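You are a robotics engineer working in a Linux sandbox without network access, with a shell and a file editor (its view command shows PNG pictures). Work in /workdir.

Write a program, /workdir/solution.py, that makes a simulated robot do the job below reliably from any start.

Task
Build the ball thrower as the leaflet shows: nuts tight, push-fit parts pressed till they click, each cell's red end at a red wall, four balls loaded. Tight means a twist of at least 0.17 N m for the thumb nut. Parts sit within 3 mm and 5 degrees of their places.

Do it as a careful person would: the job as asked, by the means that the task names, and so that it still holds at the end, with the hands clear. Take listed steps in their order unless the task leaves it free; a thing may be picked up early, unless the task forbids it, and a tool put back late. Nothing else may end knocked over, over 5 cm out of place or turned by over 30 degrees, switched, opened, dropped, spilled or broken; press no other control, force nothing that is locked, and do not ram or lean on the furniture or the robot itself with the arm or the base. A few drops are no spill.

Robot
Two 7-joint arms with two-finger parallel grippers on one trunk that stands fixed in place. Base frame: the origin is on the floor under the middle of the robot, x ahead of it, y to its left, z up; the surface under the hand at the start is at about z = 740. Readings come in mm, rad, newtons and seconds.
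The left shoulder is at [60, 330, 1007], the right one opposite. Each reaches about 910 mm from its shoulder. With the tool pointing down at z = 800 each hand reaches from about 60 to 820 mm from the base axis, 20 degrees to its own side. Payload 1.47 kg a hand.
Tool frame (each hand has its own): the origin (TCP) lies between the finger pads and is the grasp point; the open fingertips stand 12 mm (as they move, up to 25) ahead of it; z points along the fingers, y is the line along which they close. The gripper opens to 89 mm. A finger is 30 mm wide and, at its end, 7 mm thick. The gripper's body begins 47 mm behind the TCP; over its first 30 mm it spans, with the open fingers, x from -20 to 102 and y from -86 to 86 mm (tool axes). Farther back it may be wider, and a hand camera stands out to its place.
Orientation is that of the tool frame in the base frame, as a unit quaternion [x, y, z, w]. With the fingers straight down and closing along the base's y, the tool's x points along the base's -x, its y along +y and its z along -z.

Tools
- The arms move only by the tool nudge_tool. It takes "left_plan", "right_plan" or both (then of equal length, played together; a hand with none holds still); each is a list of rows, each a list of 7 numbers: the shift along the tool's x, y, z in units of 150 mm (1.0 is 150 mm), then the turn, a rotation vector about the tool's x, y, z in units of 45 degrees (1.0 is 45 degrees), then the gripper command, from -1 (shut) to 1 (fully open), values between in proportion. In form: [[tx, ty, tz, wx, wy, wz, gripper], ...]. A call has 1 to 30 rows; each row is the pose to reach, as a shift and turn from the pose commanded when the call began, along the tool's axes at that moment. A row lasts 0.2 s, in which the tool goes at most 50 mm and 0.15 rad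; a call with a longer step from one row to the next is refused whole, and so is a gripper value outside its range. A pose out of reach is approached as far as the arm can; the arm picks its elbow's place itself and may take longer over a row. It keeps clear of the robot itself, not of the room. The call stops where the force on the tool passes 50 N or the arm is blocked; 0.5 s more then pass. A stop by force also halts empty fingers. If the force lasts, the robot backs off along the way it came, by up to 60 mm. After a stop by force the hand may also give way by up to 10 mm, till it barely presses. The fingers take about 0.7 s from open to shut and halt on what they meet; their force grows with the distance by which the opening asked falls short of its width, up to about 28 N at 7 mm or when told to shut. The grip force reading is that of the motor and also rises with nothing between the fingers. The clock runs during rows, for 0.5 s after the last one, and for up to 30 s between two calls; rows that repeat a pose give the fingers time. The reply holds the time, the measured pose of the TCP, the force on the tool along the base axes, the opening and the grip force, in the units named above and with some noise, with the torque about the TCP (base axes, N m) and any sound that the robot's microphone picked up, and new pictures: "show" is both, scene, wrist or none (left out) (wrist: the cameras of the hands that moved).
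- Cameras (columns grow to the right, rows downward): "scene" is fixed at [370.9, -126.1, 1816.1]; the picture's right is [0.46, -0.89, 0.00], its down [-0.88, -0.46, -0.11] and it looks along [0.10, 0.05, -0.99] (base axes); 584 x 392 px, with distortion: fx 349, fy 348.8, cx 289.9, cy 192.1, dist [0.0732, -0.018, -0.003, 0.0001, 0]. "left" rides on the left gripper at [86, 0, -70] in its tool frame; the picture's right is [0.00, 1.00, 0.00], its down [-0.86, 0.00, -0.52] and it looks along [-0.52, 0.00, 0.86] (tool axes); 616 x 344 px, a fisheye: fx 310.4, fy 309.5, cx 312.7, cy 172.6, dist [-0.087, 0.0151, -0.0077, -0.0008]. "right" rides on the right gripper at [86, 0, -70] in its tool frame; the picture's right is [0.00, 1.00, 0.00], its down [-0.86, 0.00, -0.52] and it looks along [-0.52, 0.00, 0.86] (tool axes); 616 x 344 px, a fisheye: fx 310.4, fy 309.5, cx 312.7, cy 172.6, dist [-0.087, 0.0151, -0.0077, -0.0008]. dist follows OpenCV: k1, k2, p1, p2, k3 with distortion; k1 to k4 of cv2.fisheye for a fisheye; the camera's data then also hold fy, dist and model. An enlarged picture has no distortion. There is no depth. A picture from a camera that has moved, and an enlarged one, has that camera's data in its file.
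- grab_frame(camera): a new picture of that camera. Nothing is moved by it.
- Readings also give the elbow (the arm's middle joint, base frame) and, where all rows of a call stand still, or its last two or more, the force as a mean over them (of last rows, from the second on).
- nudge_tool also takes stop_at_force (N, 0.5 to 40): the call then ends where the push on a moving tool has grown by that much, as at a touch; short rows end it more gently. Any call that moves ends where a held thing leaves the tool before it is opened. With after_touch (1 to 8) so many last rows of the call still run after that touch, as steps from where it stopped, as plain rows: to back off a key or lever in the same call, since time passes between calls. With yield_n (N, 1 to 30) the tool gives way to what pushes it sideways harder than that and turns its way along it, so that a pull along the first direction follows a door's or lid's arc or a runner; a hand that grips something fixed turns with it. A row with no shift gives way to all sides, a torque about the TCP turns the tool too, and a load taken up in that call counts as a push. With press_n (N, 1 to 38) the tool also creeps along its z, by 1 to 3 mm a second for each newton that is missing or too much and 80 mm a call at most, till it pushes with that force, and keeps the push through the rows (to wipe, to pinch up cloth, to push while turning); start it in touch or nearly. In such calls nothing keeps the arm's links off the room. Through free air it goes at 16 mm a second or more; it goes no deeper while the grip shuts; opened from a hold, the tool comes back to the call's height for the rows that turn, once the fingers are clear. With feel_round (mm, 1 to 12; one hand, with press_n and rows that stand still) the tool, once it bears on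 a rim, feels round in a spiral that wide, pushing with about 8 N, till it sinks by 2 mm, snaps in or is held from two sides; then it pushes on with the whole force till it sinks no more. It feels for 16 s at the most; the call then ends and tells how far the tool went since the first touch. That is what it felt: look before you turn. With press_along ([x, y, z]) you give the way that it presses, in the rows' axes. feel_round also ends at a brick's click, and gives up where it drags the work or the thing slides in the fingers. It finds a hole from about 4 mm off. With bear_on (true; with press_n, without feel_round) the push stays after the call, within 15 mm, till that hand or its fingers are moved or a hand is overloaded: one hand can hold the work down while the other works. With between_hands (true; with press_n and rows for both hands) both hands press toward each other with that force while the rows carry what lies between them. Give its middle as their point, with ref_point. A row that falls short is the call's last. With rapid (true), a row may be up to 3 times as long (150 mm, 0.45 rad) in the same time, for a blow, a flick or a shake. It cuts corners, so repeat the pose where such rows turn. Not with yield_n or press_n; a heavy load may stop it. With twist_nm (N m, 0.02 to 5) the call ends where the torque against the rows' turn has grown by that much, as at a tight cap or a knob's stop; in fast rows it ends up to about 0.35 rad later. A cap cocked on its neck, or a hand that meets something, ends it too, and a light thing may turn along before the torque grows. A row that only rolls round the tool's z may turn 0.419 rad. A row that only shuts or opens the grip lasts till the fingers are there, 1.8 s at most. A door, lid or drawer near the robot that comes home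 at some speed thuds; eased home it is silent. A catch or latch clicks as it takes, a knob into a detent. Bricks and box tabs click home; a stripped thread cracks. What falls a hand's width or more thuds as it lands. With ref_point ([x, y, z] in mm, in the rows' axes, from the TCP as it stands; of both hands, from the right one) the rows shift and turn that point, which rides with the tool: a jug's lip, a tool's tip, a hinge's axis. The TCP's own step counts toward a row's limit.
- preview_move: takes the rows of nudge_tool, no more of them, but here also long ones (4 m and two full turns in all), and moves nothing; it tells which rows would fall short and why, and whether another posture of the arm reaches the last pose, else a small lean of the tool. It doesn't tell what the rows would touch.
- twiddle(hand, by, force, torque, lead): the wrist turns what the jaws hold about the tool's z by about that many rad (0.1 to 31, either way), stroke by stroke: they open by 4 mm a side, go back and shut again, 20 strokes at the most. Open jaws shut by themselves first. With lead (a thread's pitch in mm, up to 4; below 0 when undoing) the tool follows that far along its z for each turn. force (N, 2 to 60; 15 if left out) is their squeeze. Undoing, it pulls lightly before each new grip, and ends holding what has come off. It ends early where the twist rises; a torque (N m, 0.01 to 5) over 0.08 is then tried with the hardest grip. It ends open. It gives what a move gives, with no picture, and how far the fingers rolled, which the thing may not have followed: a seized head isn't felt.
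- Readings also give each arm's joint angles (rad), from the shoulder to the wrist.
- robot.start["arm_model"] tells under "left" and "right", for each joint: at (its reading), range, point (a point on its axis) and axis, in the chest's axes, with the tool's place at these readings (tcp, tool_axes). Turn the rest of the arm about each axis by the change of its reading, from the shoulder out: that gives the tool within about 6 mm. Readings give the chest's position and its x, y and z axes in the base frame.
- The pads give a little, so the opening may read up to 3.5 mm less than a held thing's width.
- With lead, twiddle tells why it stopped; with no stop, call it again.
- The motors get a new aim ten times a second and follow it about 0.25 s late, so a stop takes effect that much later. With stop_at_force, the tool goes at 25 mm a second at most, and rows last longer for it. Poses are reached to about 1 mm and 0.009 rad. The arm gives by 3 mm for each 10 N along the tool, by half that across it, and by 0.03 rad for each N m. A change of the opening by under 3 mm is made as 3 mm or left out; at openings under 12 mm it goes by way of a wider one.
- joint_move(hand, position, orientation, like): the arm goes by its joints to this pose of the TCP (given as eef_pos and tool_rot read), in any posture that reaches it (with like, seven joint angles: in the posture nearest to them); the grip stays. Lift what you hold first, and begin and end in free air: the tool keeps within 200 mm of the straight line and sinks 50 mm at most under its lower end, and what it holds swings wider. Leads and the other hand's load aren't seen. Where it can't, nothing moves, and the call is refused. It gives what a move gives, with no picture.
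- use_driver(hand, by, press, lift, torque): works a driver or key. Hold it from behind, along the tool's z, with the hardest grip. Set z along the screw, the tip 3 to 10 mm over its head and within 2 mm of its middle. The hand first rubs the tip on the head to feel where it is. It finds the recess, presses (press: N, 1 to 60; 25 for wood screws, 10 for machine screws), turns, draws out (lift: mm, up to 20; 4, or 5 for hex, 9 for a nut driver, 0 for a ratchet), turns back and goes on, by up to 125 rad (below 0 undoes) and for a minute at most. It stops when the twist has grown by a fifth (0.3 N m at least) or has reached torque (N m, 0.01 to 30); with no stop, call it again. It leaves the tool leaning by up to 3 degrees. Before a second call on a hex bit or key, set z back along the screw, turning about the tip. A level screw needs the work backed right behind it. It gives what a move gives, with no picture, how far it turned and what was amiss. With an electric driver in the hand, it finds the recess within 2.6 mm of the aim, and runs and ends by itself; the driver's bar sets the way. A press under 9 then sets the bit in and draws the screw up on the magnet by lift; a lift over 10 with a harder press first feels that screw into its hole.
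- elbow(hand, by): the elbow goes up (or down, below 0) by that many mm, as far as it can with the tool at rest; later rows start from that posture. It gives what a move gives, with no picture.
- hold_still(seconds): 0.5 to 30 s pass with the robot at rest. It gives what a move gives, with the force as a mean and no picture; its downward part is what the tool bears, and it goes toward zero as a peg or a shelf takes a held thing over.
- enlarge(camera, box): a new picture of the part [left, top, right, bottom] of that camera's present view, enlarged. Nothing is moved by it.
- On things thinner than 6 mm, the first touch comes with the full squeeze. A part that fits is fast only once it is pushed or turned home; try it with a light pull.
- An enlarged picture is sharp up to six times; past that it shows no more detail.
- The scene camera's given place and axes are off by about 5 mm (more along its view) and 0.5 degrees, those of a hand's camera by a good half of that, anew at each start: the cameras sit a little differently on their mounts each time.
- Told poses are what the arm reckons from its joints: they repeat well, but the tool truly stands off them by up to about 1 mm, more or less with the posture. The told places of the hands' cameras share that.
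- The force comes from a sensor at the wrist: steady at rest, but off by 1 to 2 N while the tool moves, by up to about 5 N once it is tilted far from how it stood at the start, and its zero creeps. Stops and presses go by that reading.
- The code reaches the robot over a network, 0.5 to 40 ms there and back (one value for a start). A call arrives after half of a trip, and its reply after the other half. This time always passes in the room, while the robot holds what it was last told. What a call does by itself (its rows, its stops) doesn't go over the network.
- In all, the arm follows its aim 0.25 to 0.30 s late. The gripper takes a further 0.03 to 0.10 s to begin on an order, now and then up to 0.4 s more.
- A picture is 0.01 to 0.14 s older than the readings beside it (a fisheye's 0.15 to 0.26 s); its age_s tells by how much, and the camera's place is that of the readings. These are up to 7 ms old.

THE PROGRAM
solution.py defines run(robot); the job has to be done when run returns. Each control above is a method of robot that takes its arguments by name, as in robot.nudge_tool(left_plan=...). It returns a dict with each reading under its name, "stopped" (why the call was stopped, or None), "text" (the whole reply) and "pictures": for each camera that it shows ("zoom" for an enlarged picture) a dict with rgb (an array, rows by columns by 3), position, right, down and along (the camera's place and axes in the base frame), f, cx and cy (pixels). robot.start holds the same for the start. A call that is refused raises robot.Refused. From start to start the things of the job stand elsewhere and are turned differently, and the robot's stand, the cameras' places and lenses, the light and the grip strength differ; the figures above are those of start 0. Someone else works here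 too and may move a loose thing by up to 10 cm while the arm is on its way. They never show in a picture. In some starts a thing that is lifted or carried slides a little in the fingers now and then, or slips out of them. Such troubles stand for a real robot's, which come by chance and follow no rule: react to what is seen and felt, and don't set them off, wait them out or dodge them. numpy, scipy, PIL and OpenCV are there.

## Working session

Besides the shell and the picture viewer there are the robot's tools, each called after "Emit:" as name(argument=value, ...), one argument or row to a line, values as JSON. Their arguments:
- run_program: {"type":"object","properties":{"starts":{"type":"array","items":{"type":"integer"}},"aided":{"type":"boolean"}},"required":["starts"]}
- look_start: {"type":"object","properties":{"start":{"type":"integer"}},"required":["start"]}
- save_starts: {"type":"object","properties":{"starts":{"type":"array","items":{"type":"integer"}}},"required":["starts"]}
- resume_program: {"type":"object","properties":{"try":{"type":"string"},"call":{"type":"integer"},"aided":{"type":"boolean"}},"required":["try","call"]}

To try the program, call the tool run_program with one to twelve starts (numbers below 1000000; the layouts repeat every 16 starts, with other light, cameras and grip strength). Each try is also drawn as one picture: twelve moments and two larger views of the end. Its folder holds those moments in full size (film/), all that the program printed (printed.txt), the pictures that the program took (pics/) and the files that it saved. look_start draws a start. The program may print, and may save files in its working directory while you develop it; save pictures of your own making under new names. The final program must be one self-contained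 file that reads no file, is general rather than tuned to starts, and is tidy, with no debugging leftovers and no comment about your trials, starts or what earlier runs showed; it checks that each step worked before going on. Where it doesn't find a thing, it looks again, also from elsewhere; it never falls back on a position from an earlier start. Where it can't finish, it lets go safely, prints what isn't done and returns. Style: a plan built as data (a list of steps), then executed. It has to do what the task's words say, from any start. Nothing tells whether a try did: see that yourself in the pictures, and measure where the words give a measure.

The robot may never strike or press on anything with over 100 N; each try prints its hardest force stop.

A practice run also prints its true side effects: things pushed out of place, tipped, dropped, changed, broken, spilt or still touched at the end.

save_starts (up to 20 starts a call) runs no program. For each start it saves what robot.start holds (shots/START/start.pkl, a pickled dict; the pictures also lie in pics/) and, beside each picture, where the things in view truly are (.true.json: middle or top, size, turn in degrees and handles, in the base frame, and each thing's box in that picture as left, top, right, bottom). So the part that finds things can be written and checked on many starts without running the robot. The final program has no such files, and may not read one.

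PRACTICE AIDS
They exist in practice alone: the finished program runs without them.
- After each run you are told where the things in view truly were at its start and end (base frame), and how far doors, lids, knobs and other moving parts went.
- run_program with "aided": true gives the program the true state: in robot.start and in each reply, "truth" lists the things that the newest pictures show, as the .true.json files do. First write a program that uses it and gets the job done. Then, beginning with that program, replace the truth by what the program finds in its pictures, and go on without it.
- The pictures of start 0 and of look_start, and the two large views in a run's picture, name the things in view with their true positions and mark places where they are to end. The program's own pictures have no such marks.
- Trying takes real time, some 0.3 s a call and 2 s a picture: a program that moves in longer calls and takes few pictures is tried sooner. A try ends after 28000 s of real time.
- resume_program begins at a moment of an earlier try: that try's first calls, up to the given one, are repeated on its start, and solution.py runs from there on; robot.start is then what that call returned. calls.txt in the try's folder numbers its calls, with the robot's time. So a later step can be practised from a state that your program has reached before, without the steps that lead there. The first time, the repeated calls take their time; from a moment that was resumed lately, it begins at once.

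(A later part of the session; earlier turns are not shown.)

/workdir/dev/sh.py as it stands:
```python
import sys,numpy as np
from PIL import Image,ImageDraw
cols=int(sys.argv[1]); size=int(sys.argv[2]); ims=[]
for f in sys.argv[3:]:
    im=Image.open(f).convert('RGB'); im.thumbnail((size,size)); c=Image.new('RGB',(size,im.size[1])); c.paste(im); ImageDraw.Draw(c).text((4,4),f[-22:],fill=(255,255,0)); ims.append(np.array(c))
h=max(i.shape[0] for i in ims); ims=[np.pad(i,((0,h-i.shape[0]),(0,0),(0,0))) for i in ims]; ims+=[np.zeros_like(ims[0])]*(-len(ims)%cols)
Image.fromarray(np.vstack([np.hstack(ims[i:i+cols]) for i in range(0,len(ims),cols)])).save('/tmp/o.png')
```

```bash
cd /workdir && ls runs/017_start16 runs/017_start16/film && cut -c1-260 runs/017_start16/log.txt | sed -n 1,200p | head -150
```

```text
runs/017_start16:
calls.txt
film
film.png
log.txt
pics
printed.txt
s07a.pk
s07a.png
s07b.pk
s07b.png
s07c.pk
s07c.png
s07d.pk
s07d.png
s08a.pk
s08a.png
s08b.pk
s08b.png
s08c.pk
s08c.png
s08d.pk
s08d.png
s09a.pk
s09a.png
s09b.pk
s09b.png
s09c.pk
s09c.png
s09d.pk
s09d.png
s10a.pk
s10a.png
s10b.pk
s10b.png
s10c.pk
s10c.png
s10d.pk
s10d.png
s11a.pk
s11a.png
s11b.pk
s11b.png
s11c.pk
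s11c.png
s11d.pk
s11d.png
s12a.pk
s12a.png
s12b.pk
s12b.png
s12c.pk
s12c.png
s12d.pk
s12d.png
s13a.pk
s13a.png
s13b.pk
s13b.png
s13c.pk
s13c.png
s13d.pk
s13d.png
s14a.pk
s14a.png
s14b.pk
s14b.png
s14c.pk
s14c.png
s14d.pk
s14d.png
s15a.pk
s15a.png
solution.py
state07.pk
state08.pk
state09.pk
state10.pk
state11.pk
state12.pk
state13.pk
state14.pk
state15.pk

runs/017_start16/film:
00_350s.png
01_370s.png
02_393s.png
03_415s.png
04_438s.png
05_463s.png
06_489s.png
07_519s.png
08_546s.png
09_578s.png
10_609s.png
11_613s.png
   [355.1] joint_move {'hand': 'left'} pos [ 359.9  300.5 1007.5] F [ 0.5 -0.5 -0.3] M [0.08 0.08 0.01] w 33.2 g 0.3 | 
   [356.4] joint_move {'hand': 'right'} pos [ 359.8 -330.  1006.8] F [-0.1  0.3  0. ] M [-0.07 -0.02  0.01] w 50.8 g 0.1 | 
=== step 7 after call 214 t=356.4 left sw 0.6 el [ -63.9  344.9 1277. ] q [ 0.12 -0.61 -0.01  2.47 -0.01  1.28 -2.25] right sw 0.7 el [ -67.1 -333.9 1276. ] q [ 0.03 -0.62 -0.02  2.48 -0.02  1.28 -2.34]
flywheel right cost 3.565845749457676 lean 0.00011459665254114654
 lying [ 1.01  0.8  -0.89 -0.   -0.04  0.01] 0.52
   [363.5] nudge_tool {'stop_at_force': 6} pos [ 677.2 -288.1  771.8] F [ 0.1  0.4 -0.3] M [-0.09  0.02  0.01] w 69.6 g 0.1 | 
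  at grasp [ 0.13  0.47  0.19  0.04  0.29 -0.16]
 width 47.2 F [-0.2  0.2  0.2] held [ 0.09  0.   25.19] t 365.1
  b base [ 0.32  1.45 -1.53 -0.15 -0.16  0.1 ] 0.42 held moved [ 0.33  0.21  1.31 -0.14  0.1   0.  ] 0.5 | part-seat [-0.63 -1.35 26.95] [ 0.06 -0.27  0.  ] w 55.2
  above: off [ 0.65  0.21 20.45  0.06  0.31 -0.  ]
   [372.4] nudge_tool {'stop_at_force': 4} pos [464.8   4.3 854. ] F [-0.5 -0.3  0.4] M [-0.08 -0.01  0.01] w 55.2 g 27.1 | stopped in row 5 (right hand): touch
  after touch: off [-0.65  0.52 15.65 -0.16 -0.22  0.  ]
   [374.2] nudge_tool {'press_n': 6} pos [464.2   4.3 849.9] F [-0.2 -0.3 -0.7] M [-0.06 -0.02  0.01] w 55.2 g 27.6 | 
  after press: off [-0.65 -0.08 11.55 -0.16 -0.22  0.  ]
   [376.0] nudge_tool {'press_n': 11} pos [465.1   4.4 839. ] F [-4.8 -4.  12.8] M [-0.19  0.16  0.  ] w 55.2 g 28.0 | 
  after press: off [-0.75  0.82  0.65 -0.1  -0.37  0.  ]
   [377.8] nudge_tool {'press_n': 16} pos [465.1   4.4 839. ] F [-3.9 -4.1 14.3] M [-0.16  0.17  0.  ] w 55.2 g 27.8 | 
  after press: off [-0.75  0.82  0.65 -0.2  -0.33  0.  ]
   [379.6] nudge_tool {'press_n': 21} pos [465.2   4.4 838. ] F [-7.6 -6.5 20.3] M [-0.32  0.29  0.  ] w 55.2 g 28.1 | heard: snap
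  after press: off [-0.75  0.92 -0.35  0.05 -0.31 -0.04]
   [381.4] nudge_tool {'press_n': 26} pos [465.3   4.5 837.9] F [-8.7 -8.5 25.6] M [-0.44  0.37  0.  ] w 55.2 g 27.8 | 
  after press: off [-0.85  1.02 -0.45  0.11 -0.46  0.  ]
   [383.2] nudge_tool {'press_n': 31} pos [465.3   4.6 833.2] F [-11.3 -11.4  32.1] M [-0.41  0.4   0.  ] w 54.8 g 27.7 | 
  after press: off [-0.95  1.02 -5.15  0.01 -0.42  0.  ]
   [384.8] nudge_tool {'press_n': 1} pos [464.5   4.1 833.1] F [ 0.3 -0.1  0. ] M [-0.03 -0.05  0.01] w 54.8 g 28.2 | 
  relaxed: off [-0.45  0.22 -5.25 -0.2  -0.33  0.11]
  c base [-0.56  0.64 -0.11 -0.26  0.14  0.15] 0.43 held moved [ 3.66  0.47  2.66 -0.44 -0.92 -0.  ] 0.24 | part-seat [ 2.35  4.01 -4.31] [-0.37 -1.53  0.  ] w 54.8
  opened: off [-0.55  0.22 -5.15 -0.2  -0.33  0.11]
  final base [-0.65  0.59  0.06 -0.15  0.11  0.13] 0.42 part-seat [ 0.57  0.63 -2.03] [ 0.   -0.36 -0.  ] 0.51
  real 77
=== step 8 after call 233 t=387.5 left sw 0.6 el [ -63.9  344.9 1277. ] q [ 0.12 -0.61 -0.01  2.47 -0.01  1.28 -2.25] right sw 5.7 el [ 178.  -261.8 1272. ] q [ 0.41  0.3   0.31  1.97 -0.13  0.89 -1.58]
flywheel right cost 3.3048134903383226 lean 0.00011459665254114654
 lying [ 0.97  1.1  -0.38  0.06 -0.11 -0.  ] 0.53
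   [394.9] nudge_tool {'stop_at_force': 6} pos [ 679.3 -377.9  772.5] F [0.  0.1 0.2] M [-0.02  0.01  0.01] w 70.0 g 0.0 | 
  at grasp [ 0.36 -0.25  0.    0.08 -0.05 -0.16]
 width 46.8 F [0.1 0.2 0.2] held [-0.2   0.   25.38] t 396.4
  b base [ 0.26 -0.24  0.39 -0.37  0.67  0.17] 0.56 held moved [ 0.43  1.13 -0.38  0.42 -0.05 -0.  ] 0.19 | part-seat [-2.43  1.55 25.59] [ 0.48 -0.94  0.  ] w 46.8
  above: off [-0.2  -0.26 19.88  0.26  0.24  0.01]
   [404.3] nudge_tool {'stop_at_force': 4} pos [464.7 -92.  840.2] F [1.1 0.6 0. ] M [ 0.   -0.01  0.01] w 55.2 g 27.9 | 
  after touch: off [-0.49  0.94 -1.72  0.13 -0.07  0.01]
   [406.1] nudge_tool {'press_n': 6} pos [465.  -92.1 839.7] F [ 0.  -0.1  5.5] M [-0.03 -0.08  0.01] w 55.2 g 27.6 | 
  after press: off [-0.38  1.24 -2.22 -0.22 -0.3   0.01]
   [407.9] nudge_tool {'press_n': 11} pos [465.6 -91.7 839.5] F [-1.4 -0.9 10.7] M [-0.09  0.03  0.01] w 55.2 g 28.0 | 
  after press: off [-0.78  1.85 -2.42 -0.26 -0.41  0.01]
   [409.7] nudge_tool {'press_n': 16} pos [466.3 -91.5 839.3] F [-2.3 -1.4 15.8] M [-0.13  0.08  0.01] w 55.2 g 28.0 | 
  after press: off [-0.97  2.55 -2.62 -0.37 -0.36  0.01]
   [411.5] nudge_tool {'press_n': 21} pos [465.9 -91.5 838.5] F [-4.8 -3.  20.6] M [-0.29  0.16  0.01] w 55.2 g 28.2 | heard: snap
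  after press: off [-0.98  2.15 -3.42 -0.26 -0.41  0.01]
   [413.2] nudge_tool {'press_n': 26} pos [465.9 -91.4 838.5] F [-6.4 -3.4 25.5] M [-0.35  0.24  0.  ] w 55.2 g 28.0 | 
  after press: off [-1.08  2.15 -3.42 -0.37 -0.36  0.01]
   [415.0] nudge_tool {'press_n': 31} pos [466.1 -91.  836.1] F [-9.  -5.3 31.9] M [-0.3   0.32  0.  ] w 55.2 g 27.6 | 
  after press: off [-1.47  2.35 -5.82 -0.32 -0.26  0.01]
   [416.6] nudge_tool {'press_n': 1} pos [465.1 -91.8 836.3] F [2.4 1.3 1. ] M [ 0.05 -0.2   0.01] w 55.2 g 27.9 | 
  relaxed: off [-0.68  1.35 -5.62 -0.53 -0.17  0.  ]
  c base [ 0.29 -0.02 -0.24 -0.14  0.21  0.03] 0.45 held moved [-0.42 -1.57  3.77 -0.68 -0.32 -0.  ] 0.47 | part-seat [ 0.71  0.33 -1.41] [ 0.01 -0.    0.  ] w 55.2
  opened: off [ 0.1  -0.16 -6.82 -0.53 -0.17  0.  ]
  final base [ 0.5   0.27 -0.42  0.06  0.22  0.15] 0.57 part-seat [ 0.09  0.17 -1.13] [-0.13 -0.36 -0.  ] 0.53
  real 56
=== step 9 after call 252 t=419.4 left sw 0.5 el [ -63.9  344.9 1277. ] q [ 0.12 -0.61 -0.01  2.47 -0.01  1.28 -2.25] right sw 2.5 el [ 143.1 -295.  1290.9] q [ 0.22  0.13  0.32  2.18 -0.04  0.84 -1.8 ]
cell right cost 6.2526796507029205 lean 10.000000000649905
 lying [ 0.61  0.74  0.54 -0.07 -0.09  0.  ] 0.72
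   [427.2] nudge_tool {'stop_at_force': 6} pos [ 524.  -374.   777.8] F [0.  0.3 0.2] M [-0.05  0.    0.  ] w 32.0 g 0.0 | 
  at grasp [-0.14  0.07  0.48  0.26 -0.06  0.25]
 width 18.4 F [0.2 0.1 0.5] held [ 0.24  0.   21.82] t 428.4
  b base [-0.01  0.48 -0.63 -0.11  0.26 -0.15] 0.5 held moved [ 0.79 -0.02  1.44  0.3   0.22  0.  ] 0.55 | part-seat [ 1.09 -0.95 25.39] [ 0.11  0.05 -0.  ] w 18.4
  above: off [ 0.14  0.22 21.19  0.02  0.05  0.11]
   [436.0] nudge_tool {'stop_at_force': 4} pos [530.   38.8 802.4] F [ 0.6 -0.3  0.8] M [-0.13 -0.02 -0.01] w 18.4 g 27.9 | stopped in row 8 (right hand): touch
  after touch: off [ 0.93 -0.09  3.69  0.02 -0.12  0.11]
   [437.8] nudge_tool {'press_n': 6} pos [530.1  38.9 802.3] F [-2.5 -3.6  5.2] M [-0.23  0.03  0.01] w 18.4 g 28.2 | 
  after press: off [ 0.83  0.01  3.59  0.02 -0.28  0.11]
   [439.6] nudge_tool {'press_n': 11} pos [530.2  39.  802.2] F [-4.5 -5.5 10.2] M [-0.33  0.12  0.02] w 18.4 g 27.4 | 
  after press: off [ 0.73  0.11  3.49  0.1  -0.36  0.1 ]
   [441.4] nudge_tool {'press_n': 16} pos [530.3  39.1 802.1] F [-6.7 -7.1 15.2] M [-0.44  0.17  0.02] w 18.4 g 28.0 | 
  after press: off [ 0.64  0.21  3.39  0.11 -0.53  0.18]
   [443.2] nudge_tool {'press_n': 21} pos [530.1  39.4 801.8] F [-8.7 -8.6 19.8] M [-0.58  0.23 -0.02] w 18.4 g 27.7 | 
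  after press: off [ 0.33  0.02  3.09  0.11 -0.69  0.18]
   [445.0] nudge_tool {'press_n': 26} pos [530.3  39.6 801.6] F [-10.   -8.9  24.2] M [-0.66  0.25 -0.07] w 18.4 g 27.5 | 
  after press: off [ 0.14  0.22  2.89 -0.04 -0.69  0.36]
   [446.8] nudge_tool {'press_n': 31} pos [530.7  40.9 797.3] F [-10.4  -9.5  26.5] M [-0.37  0.23  0.05] w 18.0 g 27.6 | 
  after press: off [-1.16  0.63 -1.41 -0.22 -0.2   0.13]
   [448.4] nudge_tool {'press_n': 1} pos [530.6  40.8 797.6] F [ 2.4  1.9 -0.2] M [-0.04  0.01  0.06] w 18.0 g 27.7 | 
  relaxed: off [-1.06  0.53 -1.11 -0.16  0.05 -0.04]
  c base [-0.4   0.86 -0.79 -0.22  0.2  -0.18] 0.44 held moved [ 0.52  0.54  1.79  0.21 -2.18  0.  ] 0.29 | part-seat [ 1.12  0.68 -1.37] [ 0.11 -2.08  0.  ] w 18.0
  opened: off [-0.26  0.32 -1.21 -0.16  0.05 -0.04]
  final base [-0.38  1.   -0.73 -0.14  0.19 -0.2 ] 0.49 part-seat [-0.76  0.13  4.23] [-0.11  2.06  0.  ] 0.33
  real 58
=== step 10 after call 271 t=451.1 left sw 0.5 el [ -63.9  344.9 1277. ] q [ 0.12 -0.61 -0.01  2.47 -0.01  1.28 -2.25] right sw 11.5 el [ 248.9 -209.8 1203.2] q [ 0.5   0.68  0.28  1.48 -0.34  1.14 -0.68]
cell right cost 3.9429528363890025 lean 0.00011459665254114654
 lying [ 0.76  1.08 -0.15 -0.08  0.02 -0.  ] 0.71
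   [458.1] nudge_tool {'stop_at_force': 6} pos [ 468.8 -378.9  774.8] F [-0.2  0.   0.5] M [ 0.   -0.02  0.01] w 32.8 g 0.0 | 
  at grasp [-0.33 -0.59  0.64 -0.08  0.22  0.05]
 width 18.4 F [0.  0.2 0.3] held [ 0.58  0.   18.56] t 459.1
  b base [ 0.01  0.22 -0.41  0.37  0.02 -0.03] 0.4 held moved [ 0.54  0.67  0.34 -0.16 -0.18 -0.  ] 0.57 | part-seat [ 0.53 -0.81 25.73] [-0.43 -0.26  0.  ] w 18.4
  above: off [-0.52  0.84 19.42 -0.08 -0.18  0.06]
   [466.8] nudge_tool {'stop_at_force': 4} pos [570.6  35.1 801.2] F [ 0.7  0.6 -0.9] M [ 0.02 -0.01  0.03] w 18.0 g 28.2 | stopped in row 8 (right hand): touch
  after touch: off [-0.02  0.63  5.42 -0.08  0.31  0.06]
   [468.6] nudge_tool {'press_n': 6} pos [570.5  35.1 801. ] F [ 0.4 -0.2  5.4] M [-0.03  0.04  0.02] w 18.0 g 27.9 | 
  after press: off [-0.02  0.53  5.22 -0.49  0.39  0.06]
   [470.4] nudge_tool {'press_n': 11} pos [570.4  35.2 797.5] F [-1.9 -0.8  7.1] M [-0.08  0.07  0.  ] w 18.0 g 28.1 | 
  after press: off [-0.13  0.43  1.72 -0.33  0.39  0.06]
   [472.2] nudge_tool {'press_n': 16} pos [570.7  35.4 794.8] F [-5.1 -3.7 15.9] M [-0.33  0.11  0.02] w 18.0 g 27.7 | heard: snap
  after press: off [-0.32  0.74 -0.98 -0.57  0.14  0.06]
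   [473.9] nudge_tool {'press_n': 21} pos [570.8  35.5 794.7] F [-7.7 -6.  21. ] M [-0.26  0.15  0.02] w 18.0 g 27.9 | 
  after press: off [-0.42  0.84 -1.08 -0.57  0.14  0.06]
   [475.7] nudge_tool {'press_n': 26} pos [570.9  35.6 794.5] F [-10.   -7.9  25.6] M [-0.23  0.19  0.02] w 18.4 g 27.4 | 
  after press: off [-0.52  0.94 -1.28 -0.57  0.31  0.06]
   [477.5] nudge_tool {'press_n': 31} pos [571.1  36.  793.8] F [-12.7  -9.9  30.7] M [-0.28  0.28  0.02] w 18.0 g 27.7 | 
  after press: off [-0.92  1.14 -1.98 -0.49  0.22  0.06]
   [479.1] nudge_tool {'press_n': 1} pos [571.   35.8 794.1] F [2.8 2.  0.2] M [-0.03 -0.04  0.02] w 18.0 g 28.0 | 
  relaxed: off [-0.72  1.04 -1.68 -0.32  0.22  0.06]
  c base [-0.28  0.52 -0.65  0.12  0.07 -0.  ] 0.41 held moved [ 0.49 -0.23  2.06  0.34 -1.55 -0.  ] 0.5 | part-seat [ 1.56  0.52 -1.74] [ 0.43 -1.37 -0.  ] w 18.0
  opened: off [ 0.17 -0.17 -3.08  0.24 -0.02  0.06]
  final base [-0.26  0.44 -0.6   0.02  0.05  0.02] 0.49 part-seat [-0.66  0.32  0.7 ] [ 0.15  0.25 -0.  ] 0.84
  real 52
=== step 11 after call 290 t=481.8 left sw 0.6 el [ -63.9  344.9 1277. ] q [ 0.12 -0.61 -0.02  2.47 -0.01  1.28 -2.25] right sw 11.2 el [ 261.  -228.3 1202.1] q [ 0.41  0.69  0.28  1.5  -0.2   0.98 -0.84]
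control board right cost 4.619784812175055 lean 0.00011459665254114654
 lying [ 1.75  1.22 -0.66 -0.01 -0.    0.06] 0.5
   [489.0] nudge_tool {'stop_at_force': 6} pos [ 536.9 -304.1  778.5] F [-0.1  0.   0.1] M [-0.02  0.    0.01] w 43.6 g 0.0 | 
  at grasp [-0.66 -0.48  0.5   0.07  0.25  0.11]
 width 30.0 F [-0.1  0.2  0.2] held [ 0.43  0.   31.16] t 490.0
  b base [ 0.08 -0.53 -0.6   0.06  0.11 -0.01] 0.8 held moved [ 0.1   0.16 -1.5  -0.15  0.69  0.05] 0.49 | part-seat [-0.4  -0.   14.55] [-0.14  0.83  0.35] w 30.0
  above: off [ 0.2   0.66  8.84 -0.02 -0.31  0.14]
   [496.0] nudge_tool {'stop_at_force': 4} pos [ 553.4 -120.7  802.6] F [0.2 0.  0.2] M [-0.06  0.01  0.02] w 30.0 g 28.0 | stopped in row 5 (right hand): touch
  after touch: off [ 0.09 -0.14  4.64 -0.02 -0.31  0.14]
   [497.8] nudge_tool {'press_n': 6} pos [ 554.3 -121.1  801.9] F [-0.9 -1.4  5.5] M [0.02 0.11 0.07] w 30.0 g 27.8 | 
  after press: off [ 0.5   0.76  3.94  0.06  0.1  -0.02]
   [499.6] nudge_tool {'press_n': 11} pos [ 554.4 -121.2  801.8] F [-3.7 -2.9 11. ] M [0.1  0.16 0.12] w 30.0 g 27.7 | 
  after press: off [ 0.6   0.86  3.84 -0.02  0.34 -0.1 ]
   [501.4] nudge_tool {'press_n': 16} pos [ 554.5 -121.2  801.7] F [-5.7 -3.9 15. ] M [0.13 0.22 0.14] w 30.0 g 28.3 | 
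  after press: off [ 0.6   0.96  3.74  0.06  0.42 -0.1 ]
   [503.1] nudge_tool {'press_n': 21} pos [ 554.6 -121.2  801.6] F [-8.5 -5.2 20.6] M [0.07 0.31 0.13] w 30.0 g 27.8 | 
  after press: off [ 0.6   1.06  3.64 -0.02  0.34 -0.1 ]
   [504.9] nudge_tool {'press_n': 26} pos [ 554.7 -121.1  801.6] F [-11.   -6.2  26. ] M [-0.04  0.42  0.09] w 30.0 g 28.1 | 
  after press: off [ 0.51  1.16  3.64 -0.02  0.18 -0.02]
   [506.7] nudge_tool {'press_n': 31} pos [ 554.8 -120.9  801.4] F [-12.9  -7.1  30.1] M [-0.15  0.44  0.05] w 30.0 g 27.7 | 
  after press: off [ 0.31  1.26  3.44  0.06 -0.07 -0.02]
   [508.3] nudge_tool {'press_n': 1} pos [ 553.4 -120.5  802. ] F [0.3 0.2 0. ] M [-0.04  0.04  0.03] w 30.0 g 27.9 | 
  relaxed: off [-0.11 -0.13  4.04  0.06 -0.07 -0.02]
  c base [-0.16  0.06 -0.48 -0.05  0.16  0.09] 0.86 held moved [-0.43  0.36  0.19  0.12  2.02  0.06] 0.46 | part-seat [-0.22 -0.58  4.26] [ 0.18  1.9  -0.01] w 30.0
  opened: off [-0.01 -0.14  3.94  0.06 -0.07 -0.02]
  final base [-0.43  0.08 -0.11  0.03  0.27  0.1 ] 0.86 part-seat [-0.58 -0.01  1.82] [ 0.06 -0.78 -0.09] 0.46
  real 47
=== step 12 after call 309 t=511.0 left sw 0.6 el [ -63.9  344.9 1277. ] q [ 0.12 -0.61 -0.02  2.47 -0.01  1.28 -2.25] right sw 6.6 el [ 213.9 -292.9 1259. ] q [ 0.14  0.39  0.28  1.94 -0.15  0.83 -1.07]
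knob right cost 3.8178256159105746 lean 0.00011459665254114654
 lying [ 0.65  1.03 -0.69 -0.05  0.22  0.02] 0.6
   [520.6] nudge_tool {'stop_at_force': 6} pos [ 598.6 -300.7  777.2] F [0.  0.4 0.1] M [-0.06  0.01  0.02] w 32.8 g 0.0 | 
  at grasp [-0.15 -0.76  0.1  -0.05 -0.22  0.02]
 width 18.4 F [0.3 0.  0. ] held [ 0.06  0.   29.9 ] t 521.5
  b base [ 0.06  0.02 -0.28  0.01  0.2  -0.03] 0.86 held moved [ 0.17  0.43 -0.15  0.38 -0.15 -0.  ] 0.56 | part-seat [-0.07  0.88 22.13] [ 0.33 -0.17 -0.  ] w 18.4
  above: off [ 0.3  -0.5  15.03  0.23  0.08  0.49]
```

View /workdir/start0/pics/000_scene.png

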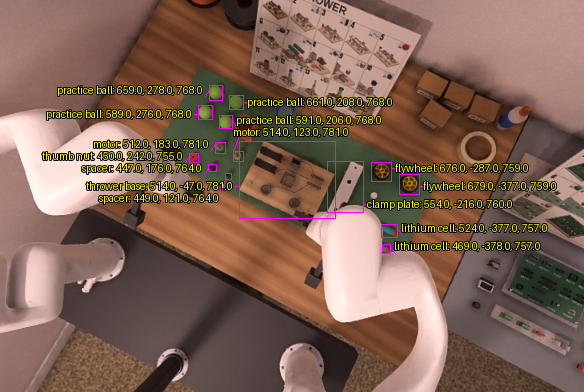

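```bash
cd /workdir && cut -c1-230 runs/017_start16/log.txt | sed -n 151,230p; cd runs/017_start16; python3 ../../dev/sh.py 3 520 s09b.png s09c.png s09d.png s11b.png s11c.png s11d.png
```

```text
   [527.1] nudge_tool {'stop_at_force': 4} pos [ 554.9 -130.2  824.6] F [-0.1  0.4  0.2] M [-0.05  0.02  0.02] w 18.4 g 27.4 | stopped in row 4 (right hand): touch
  after touch: off [-0.09  0.7  10.63 -0.17 -0.17 -0.  ]
   [528.9] nudge_tool {'press_n': 6} pos [ 554.9 -130.3  824.5] F [-1.3 -1.   5.4] M [-0.08  0.06  0.03] w 18.4 g 27.9 | 
  after press: off [ 0.01  0.7  10.53 -0.33 -0.17 -0.  ]
   [530.6] nudge_tool {'press_n': 11} pos [ 555.1 -130.2  824.4] F [-5.2 -2.1 11.3] M [-0.09  0.2   0.03] w 18.4 g 27.6 | 
  after press: off [-0.08  0.9  10.43 -0.17 -0.17 -0.  ]
   [532.4] nudge_tool {'press_n': 16} pos [ 555.2 -130.3  824.1] F [-5.9 -3.3 15.9] M [-0.14  0.24  0.04] w 18.4 g 28.5 | 
  after press: off [ 0.02  1.   10.13 -0.41 -0.09 -0.  ]
   [534.2] nudge_tool {'press_n': 21} pos [ 555.4 -128.9  821.9] F [-7.6 -2.5 20.4] M [-0.14  0.31  0.03] w 18.8 g 28.3 | heard: snap
  after press: off [-1.38  1.22  7.93 -0.33 -0.17 -0.16]
   [536.0] nudge_tool {'press_n': 26} pos [ 555.4 -128.5  821.5] F [-10.8  -2.7  24.7] M [-0.14  0.38  0.02] w 18.8 g 28.0 | 
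  after press: off [-1.78  1.22  7.53 -0.33 -0.17 -0.08]
   [537.8] nudge_tool {'press_n': 31} pos [ 554.9 -127.5  815. ] F [-13.4  -3.1  29.5] M [-0.07  0.33 -0.01] w 18.8 g 27.8 | 
  after press: off [-2.78  0.73  1.03 -0.65  0.15 -0.33]
   [539.4] nudge_tool {'press_n': 1} pos [ 554.9 -127.6  815.1] F [-0.4  3.9  0.8] M [ 0.1  -0.01  0.02] w 18.8 g 27.2 | 
  relaxed: off [-2.68  0.73  1.13 -0.41  0.4  -0.33]
  c base [ 0.01  0.28 -0.4  -0.01  0.17  0.13] 0.87 held moved [-0.95  0.24 -0.59  0.13  1.51 -0.  ] 0.27 | part-seat [-3.68  0.67  0.63] [ 0.56  1.93 -0.  ] w 18.8
  opened: off [-0.68  0.91  0.23 -0.33 -0.17 -0.33]
  final base [ 0.11  0.28 -0.1   0.08  0.28  0.17] 0.86 part-seat [-0.21  0.32  1.12] [ 0.93 -0.08 -0.  ] 0.47
  real 55
=== step 13 after call 328 t=542.1 left sw 0.6 el [ -63.9  344.9 1277. ] q [ 0.12 -0.61 -0.02  2.47 -0.01  1.28 -2.25] right sw 6.6 el [ 208.  -299.  1264.1] q [ 0.11  0.36  0.3   1.95 -0.13  0.84 -1.12]
servo right cost 4.444863276770038 lean 0.00011459665254114654
 lying [ 0.15  1.44 -0.7   0.   -0.12  0.05] 0.61
   [548.0] nudge_tool {'stop_at_force': 6} pos [ 466.9 -291.8  790.1] F [0.2 0.6 0.2] M [-0.09  0.05  0.03] w 27.2 g 0.0 | 
  at grasp [-0.01 -0.3  -0.38  0.25 -0.12 -0.06]
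 width 12.0 F [0.2 0.6 0.5] held [-1.76  0.   42.41] t 549.2
  b base [ 0.54 -0.43 -1.67  0.14 -0.11  0.08] 0.39 held moved [ 1.4  -0.05 -1.26  0.22 -0.28  0.25] 0.46 | part-seat [ 2.29  1.5  25.75] [ 0.25 -0.3   0.02] w 12.0
  above: off [ 0.31  0.47 19.04 -0.01  0.43 -0.01]
   [555.5] nudge_tool {'stop_at_force': 4} pos [576.5 -38.8 842.4] F [0.4 0.1 0.4] M [-0.06  0.04  0.03] w 12.0 g 28.1 | stopped in row 3 (right hand): touch
  after touch: off [ 0.09 -0.43 16.74  0.24 -0.13 -0.02]
   [557.3] nudge_tool {'press_n': 6} pos [576.6 -38.8 842.4] F [-2.8 -3.   5.8] M [-0.12  0.17  0.04] w 12.0 g 27.9 | 
  after press: off [ 0.1  -0.33 16.74  0.32 -0.21 -0.02]
   [559.1] nudge_tool {'press_n': 11} pos [576.8 -38.9 842.2] F [-4.3 -3.2 10.1] M [-0.1   0.19  0.05] w 12.0 g 28.0 | 
  after press: off [ 0.2  -0.13 16.54  0.24 -0.13 -0.02]
   [560.9] nudge_tool {'press_n': 16} pos [577.4 -38.9 842.1] F [-7.5 -6.  15.5] M [-0.17  0.29  0.07] w 12.0 g 27.8 | 
  after press: off [ 0.21  0.47 16.44  0.24 -0.13 -0.02]
   [562.7] nudge_tool {'press_n': 21} pos [577.7 -38.7 835. ] F [-7.9 -6.7 20.3] M [-0.21  0.36  0.04] w 12.0 g 27.9 | heard: snap
  after press: off [ 0.01  0.77  9.34 -0.17 -0.22  0.15]
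   [564.5] nudge_tool {'press_n': 26} pos [577.8 -38.6 834.9] F [-10.2  -8.3  25. ] M [-0.27  0.39  0.02] w 12.0 g 28.0 | 
  after press: off [-0.09  0.88  9.24 -0.25 -0.13  0.15]
   [566.3] nudge_tool {'press_n': 31} pos [577.9 -38.4 834.9] F [-13.4 -10.2  31.4] M [-0.33  0.44  0.01] w 12.0 g 28.0 | 
  after press: off [-0.29  0.98  9.24 -0.25 -0.3   0.15]
   [567.9] nudge_tool {'press_n': 1} pos [577.8 -38.5 835. ] F [ 2.8 -0.5 -0.2] M [-0.03 -0.15  0.09] w 12.0 g 27.6 | 
  relaxed: off [-0.19  0.88  9.34 -0.33 -0.05 -0.02]
  c base [-1.17  1.08  0.17 -0.01  0.46  0.01] 0.37 held moved [ 1.1   0.46 -0.36  0.54 -0.79 -0.01] 0.36 | part-seat [ 2.17 -0.02  7.33] [ 1.02 -1.4   0.07] w 12.0
  opened: off [-0.3  -0.22  9.14  0.32 -0.37 -0.02]
  final base [-0.83  1.17  1.61  0.47 -0.34 -0.01] 0.43 part-seat [-0.59 -0.18  7.63] [-0.34  0.98  0.02] 0.57
  real 64
=== step 14 after call 347 t=570.6 left sw 0.6 el [ -64.1  345.2 1277.2] q [ 0.12 -0.61 -0.02  2.47 -0.01  1.28 -2.25] right sw 10.6 el [ 242.  -267.1 1234.2] q [ 0.24  0.53  0.33  1.63 -0.2   1.02 -0.94]
feeder left cost 4.190307361223542 lean 0.00011459665254114654
   [574.8] joint_move {'hand': 'right'} pos [ 359.3 -330.2 1006.9] F [0.2 0.2 0.3] M [-0.04  0.03  0.03] w 20.0 g 0.1 | 
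 lying [-0.96  0.05  0.6  -0.13 -0.14  0.13] 0.68
   [579.5] nudge_tool {'stop_at_force': 6} pos [593.8 131.  851.5] F [0.5 0.  0.6] M [0.   0.09 0.  ] w 68.0 g 0.0 | 
  at grasp [ 0.36 -0.01  0.04 -0.19  0.02  0.02]
 width 54.0 F [0.4 0.1 0.9] held [ -0.24   0.   102.9 ] t 581.2
  b base [-0.45 -1.69  0.68 -0.62  0.07  0.02] 0.55 held moved [ 0.25  0.38  0.22  0.25  0.09 -0.15] 0.64 | part-seat [ 0.16  0.76 16.81] [ 0.74  0.2  -0.23] w 54.0
  above: off [ 0.45  0.32 12.72  0.01  0.04  0.23]
   [587.6] nudge_tool {'stop_at_force': 4} pos [523.5 -41.4 870.8] F [ 0.2 -0.3  0.7] M [0.03 0.03 0.  ] w 54.0 g 28.1 | stopped in row 6 (left hand): touch
  after touch: off [ 0.35  0.12  1.52  0.17  0.04 -0.26]
   [589.4] nudge_tool {'press_n': 6} pos [523.6 -41.6 870.6] F [-1.4  1.2  5.4] M [ 0.11  0.15 -0.03] w 54.0 g 27.9 | 
  after press: off [ 0.55  0.22  1.32  0.01  0.04 -0.09]
   [591.2] nudge_tool {'press_n': 11} pos [523.4 -41.8 870.3] F [-2.4  1.4 10.4] M [ 0.1   0.17 -0.04] w 54.0 g 28.1 | 
  after press: off [ 0.75  0.01  1.02  0.17  0.2  -0.01]
   [593.0] nudge_tool {'press_n': 16} pos [524.3 -42.8 869.7] F [-2.8  1.3 15.1] M [0.08 0.28 0.02] w 54.0 g 27.6 | 
  after press: off [ 1.76  0.9   0.42  0.25  0.29 -0.09]
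   [594.8] nudge_tool {'press_n': 21} pos [523.5 -42.  867.8] F [-6.5  5.2 19.7] M [0.05 0.17 0.  ] w 54.0 g 28.0 | heard: snap
  after press: off [ 0.95  0.11 -1.48  0.49  0.37 -0.09]
   [596.6] nudge_tool {'press_n': 26} pos [523.6 -43.8 859.7] F [-6.6  3.5 19.7] M [0.02 0.17 0.04] w 53.6 g 27.4 | 
  after press: off [ 2.75  0.19 -9.58  0.57  0.45 -0.09]
   [598.4] nudge_tool {'press_n': 31} pos [523.5 -45.4 841.3] F [-4.5 -0.2 16.9] M [0.08 0.07 0.02] w 54.8 g 26.9 | 
  after press: off [  4.35   0.07 -27.98   0.81   0.53  -0.09]
   [600.0] nudge_tool {'press_n': 1} pos [523.  -44.5 841.2] F [ 1.2 -6.2  0.5] M [ 0.09 -0.14  0.  ] w 53.2 g 26.6 | 
  relaxed: off [  3.44  -0.42 -28.08   0.41   0.29  -0.01]
  c base [-1.61 -1.31  1.9  -1.06  0.13  0.35] 0.34 held moved [-1.5  -0.37  1.05  0.22  0.73 -0.37] 0.07 | part-seat [  3.68  -0.08 -28.21] [ 1.07  0.38 -0.69] w 53.2
  opened: off [  3.44  -0.42 -27.98   0.57   0.12  -0.01]
  final base [-0.59 -0.66  0.28 -0.63  0.05  0.11] 0.49 part-seat [ 0.   -0.04  0.31] [ 0.5  -0.26  0.05] 0.61
  real 60
=== step 15 after call 368 t=603.1 left sw 8.5 el [ 226.  234. 1235.] q [ 0.45  0.53  0.28  1.61 -0.15  1.04 -0.79] right sw 0.9 el [ -67.  -334.9 1276. ] q [ 0.03 -0.62 -0.02  2.48 -0.02  1.28 -2.34]
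tube left cost 5.112405357534535 lean 0.00011459665254114654
 lying [ 0.89  0.88  0.8   0.14  0.1  -0.01] 0.76
```

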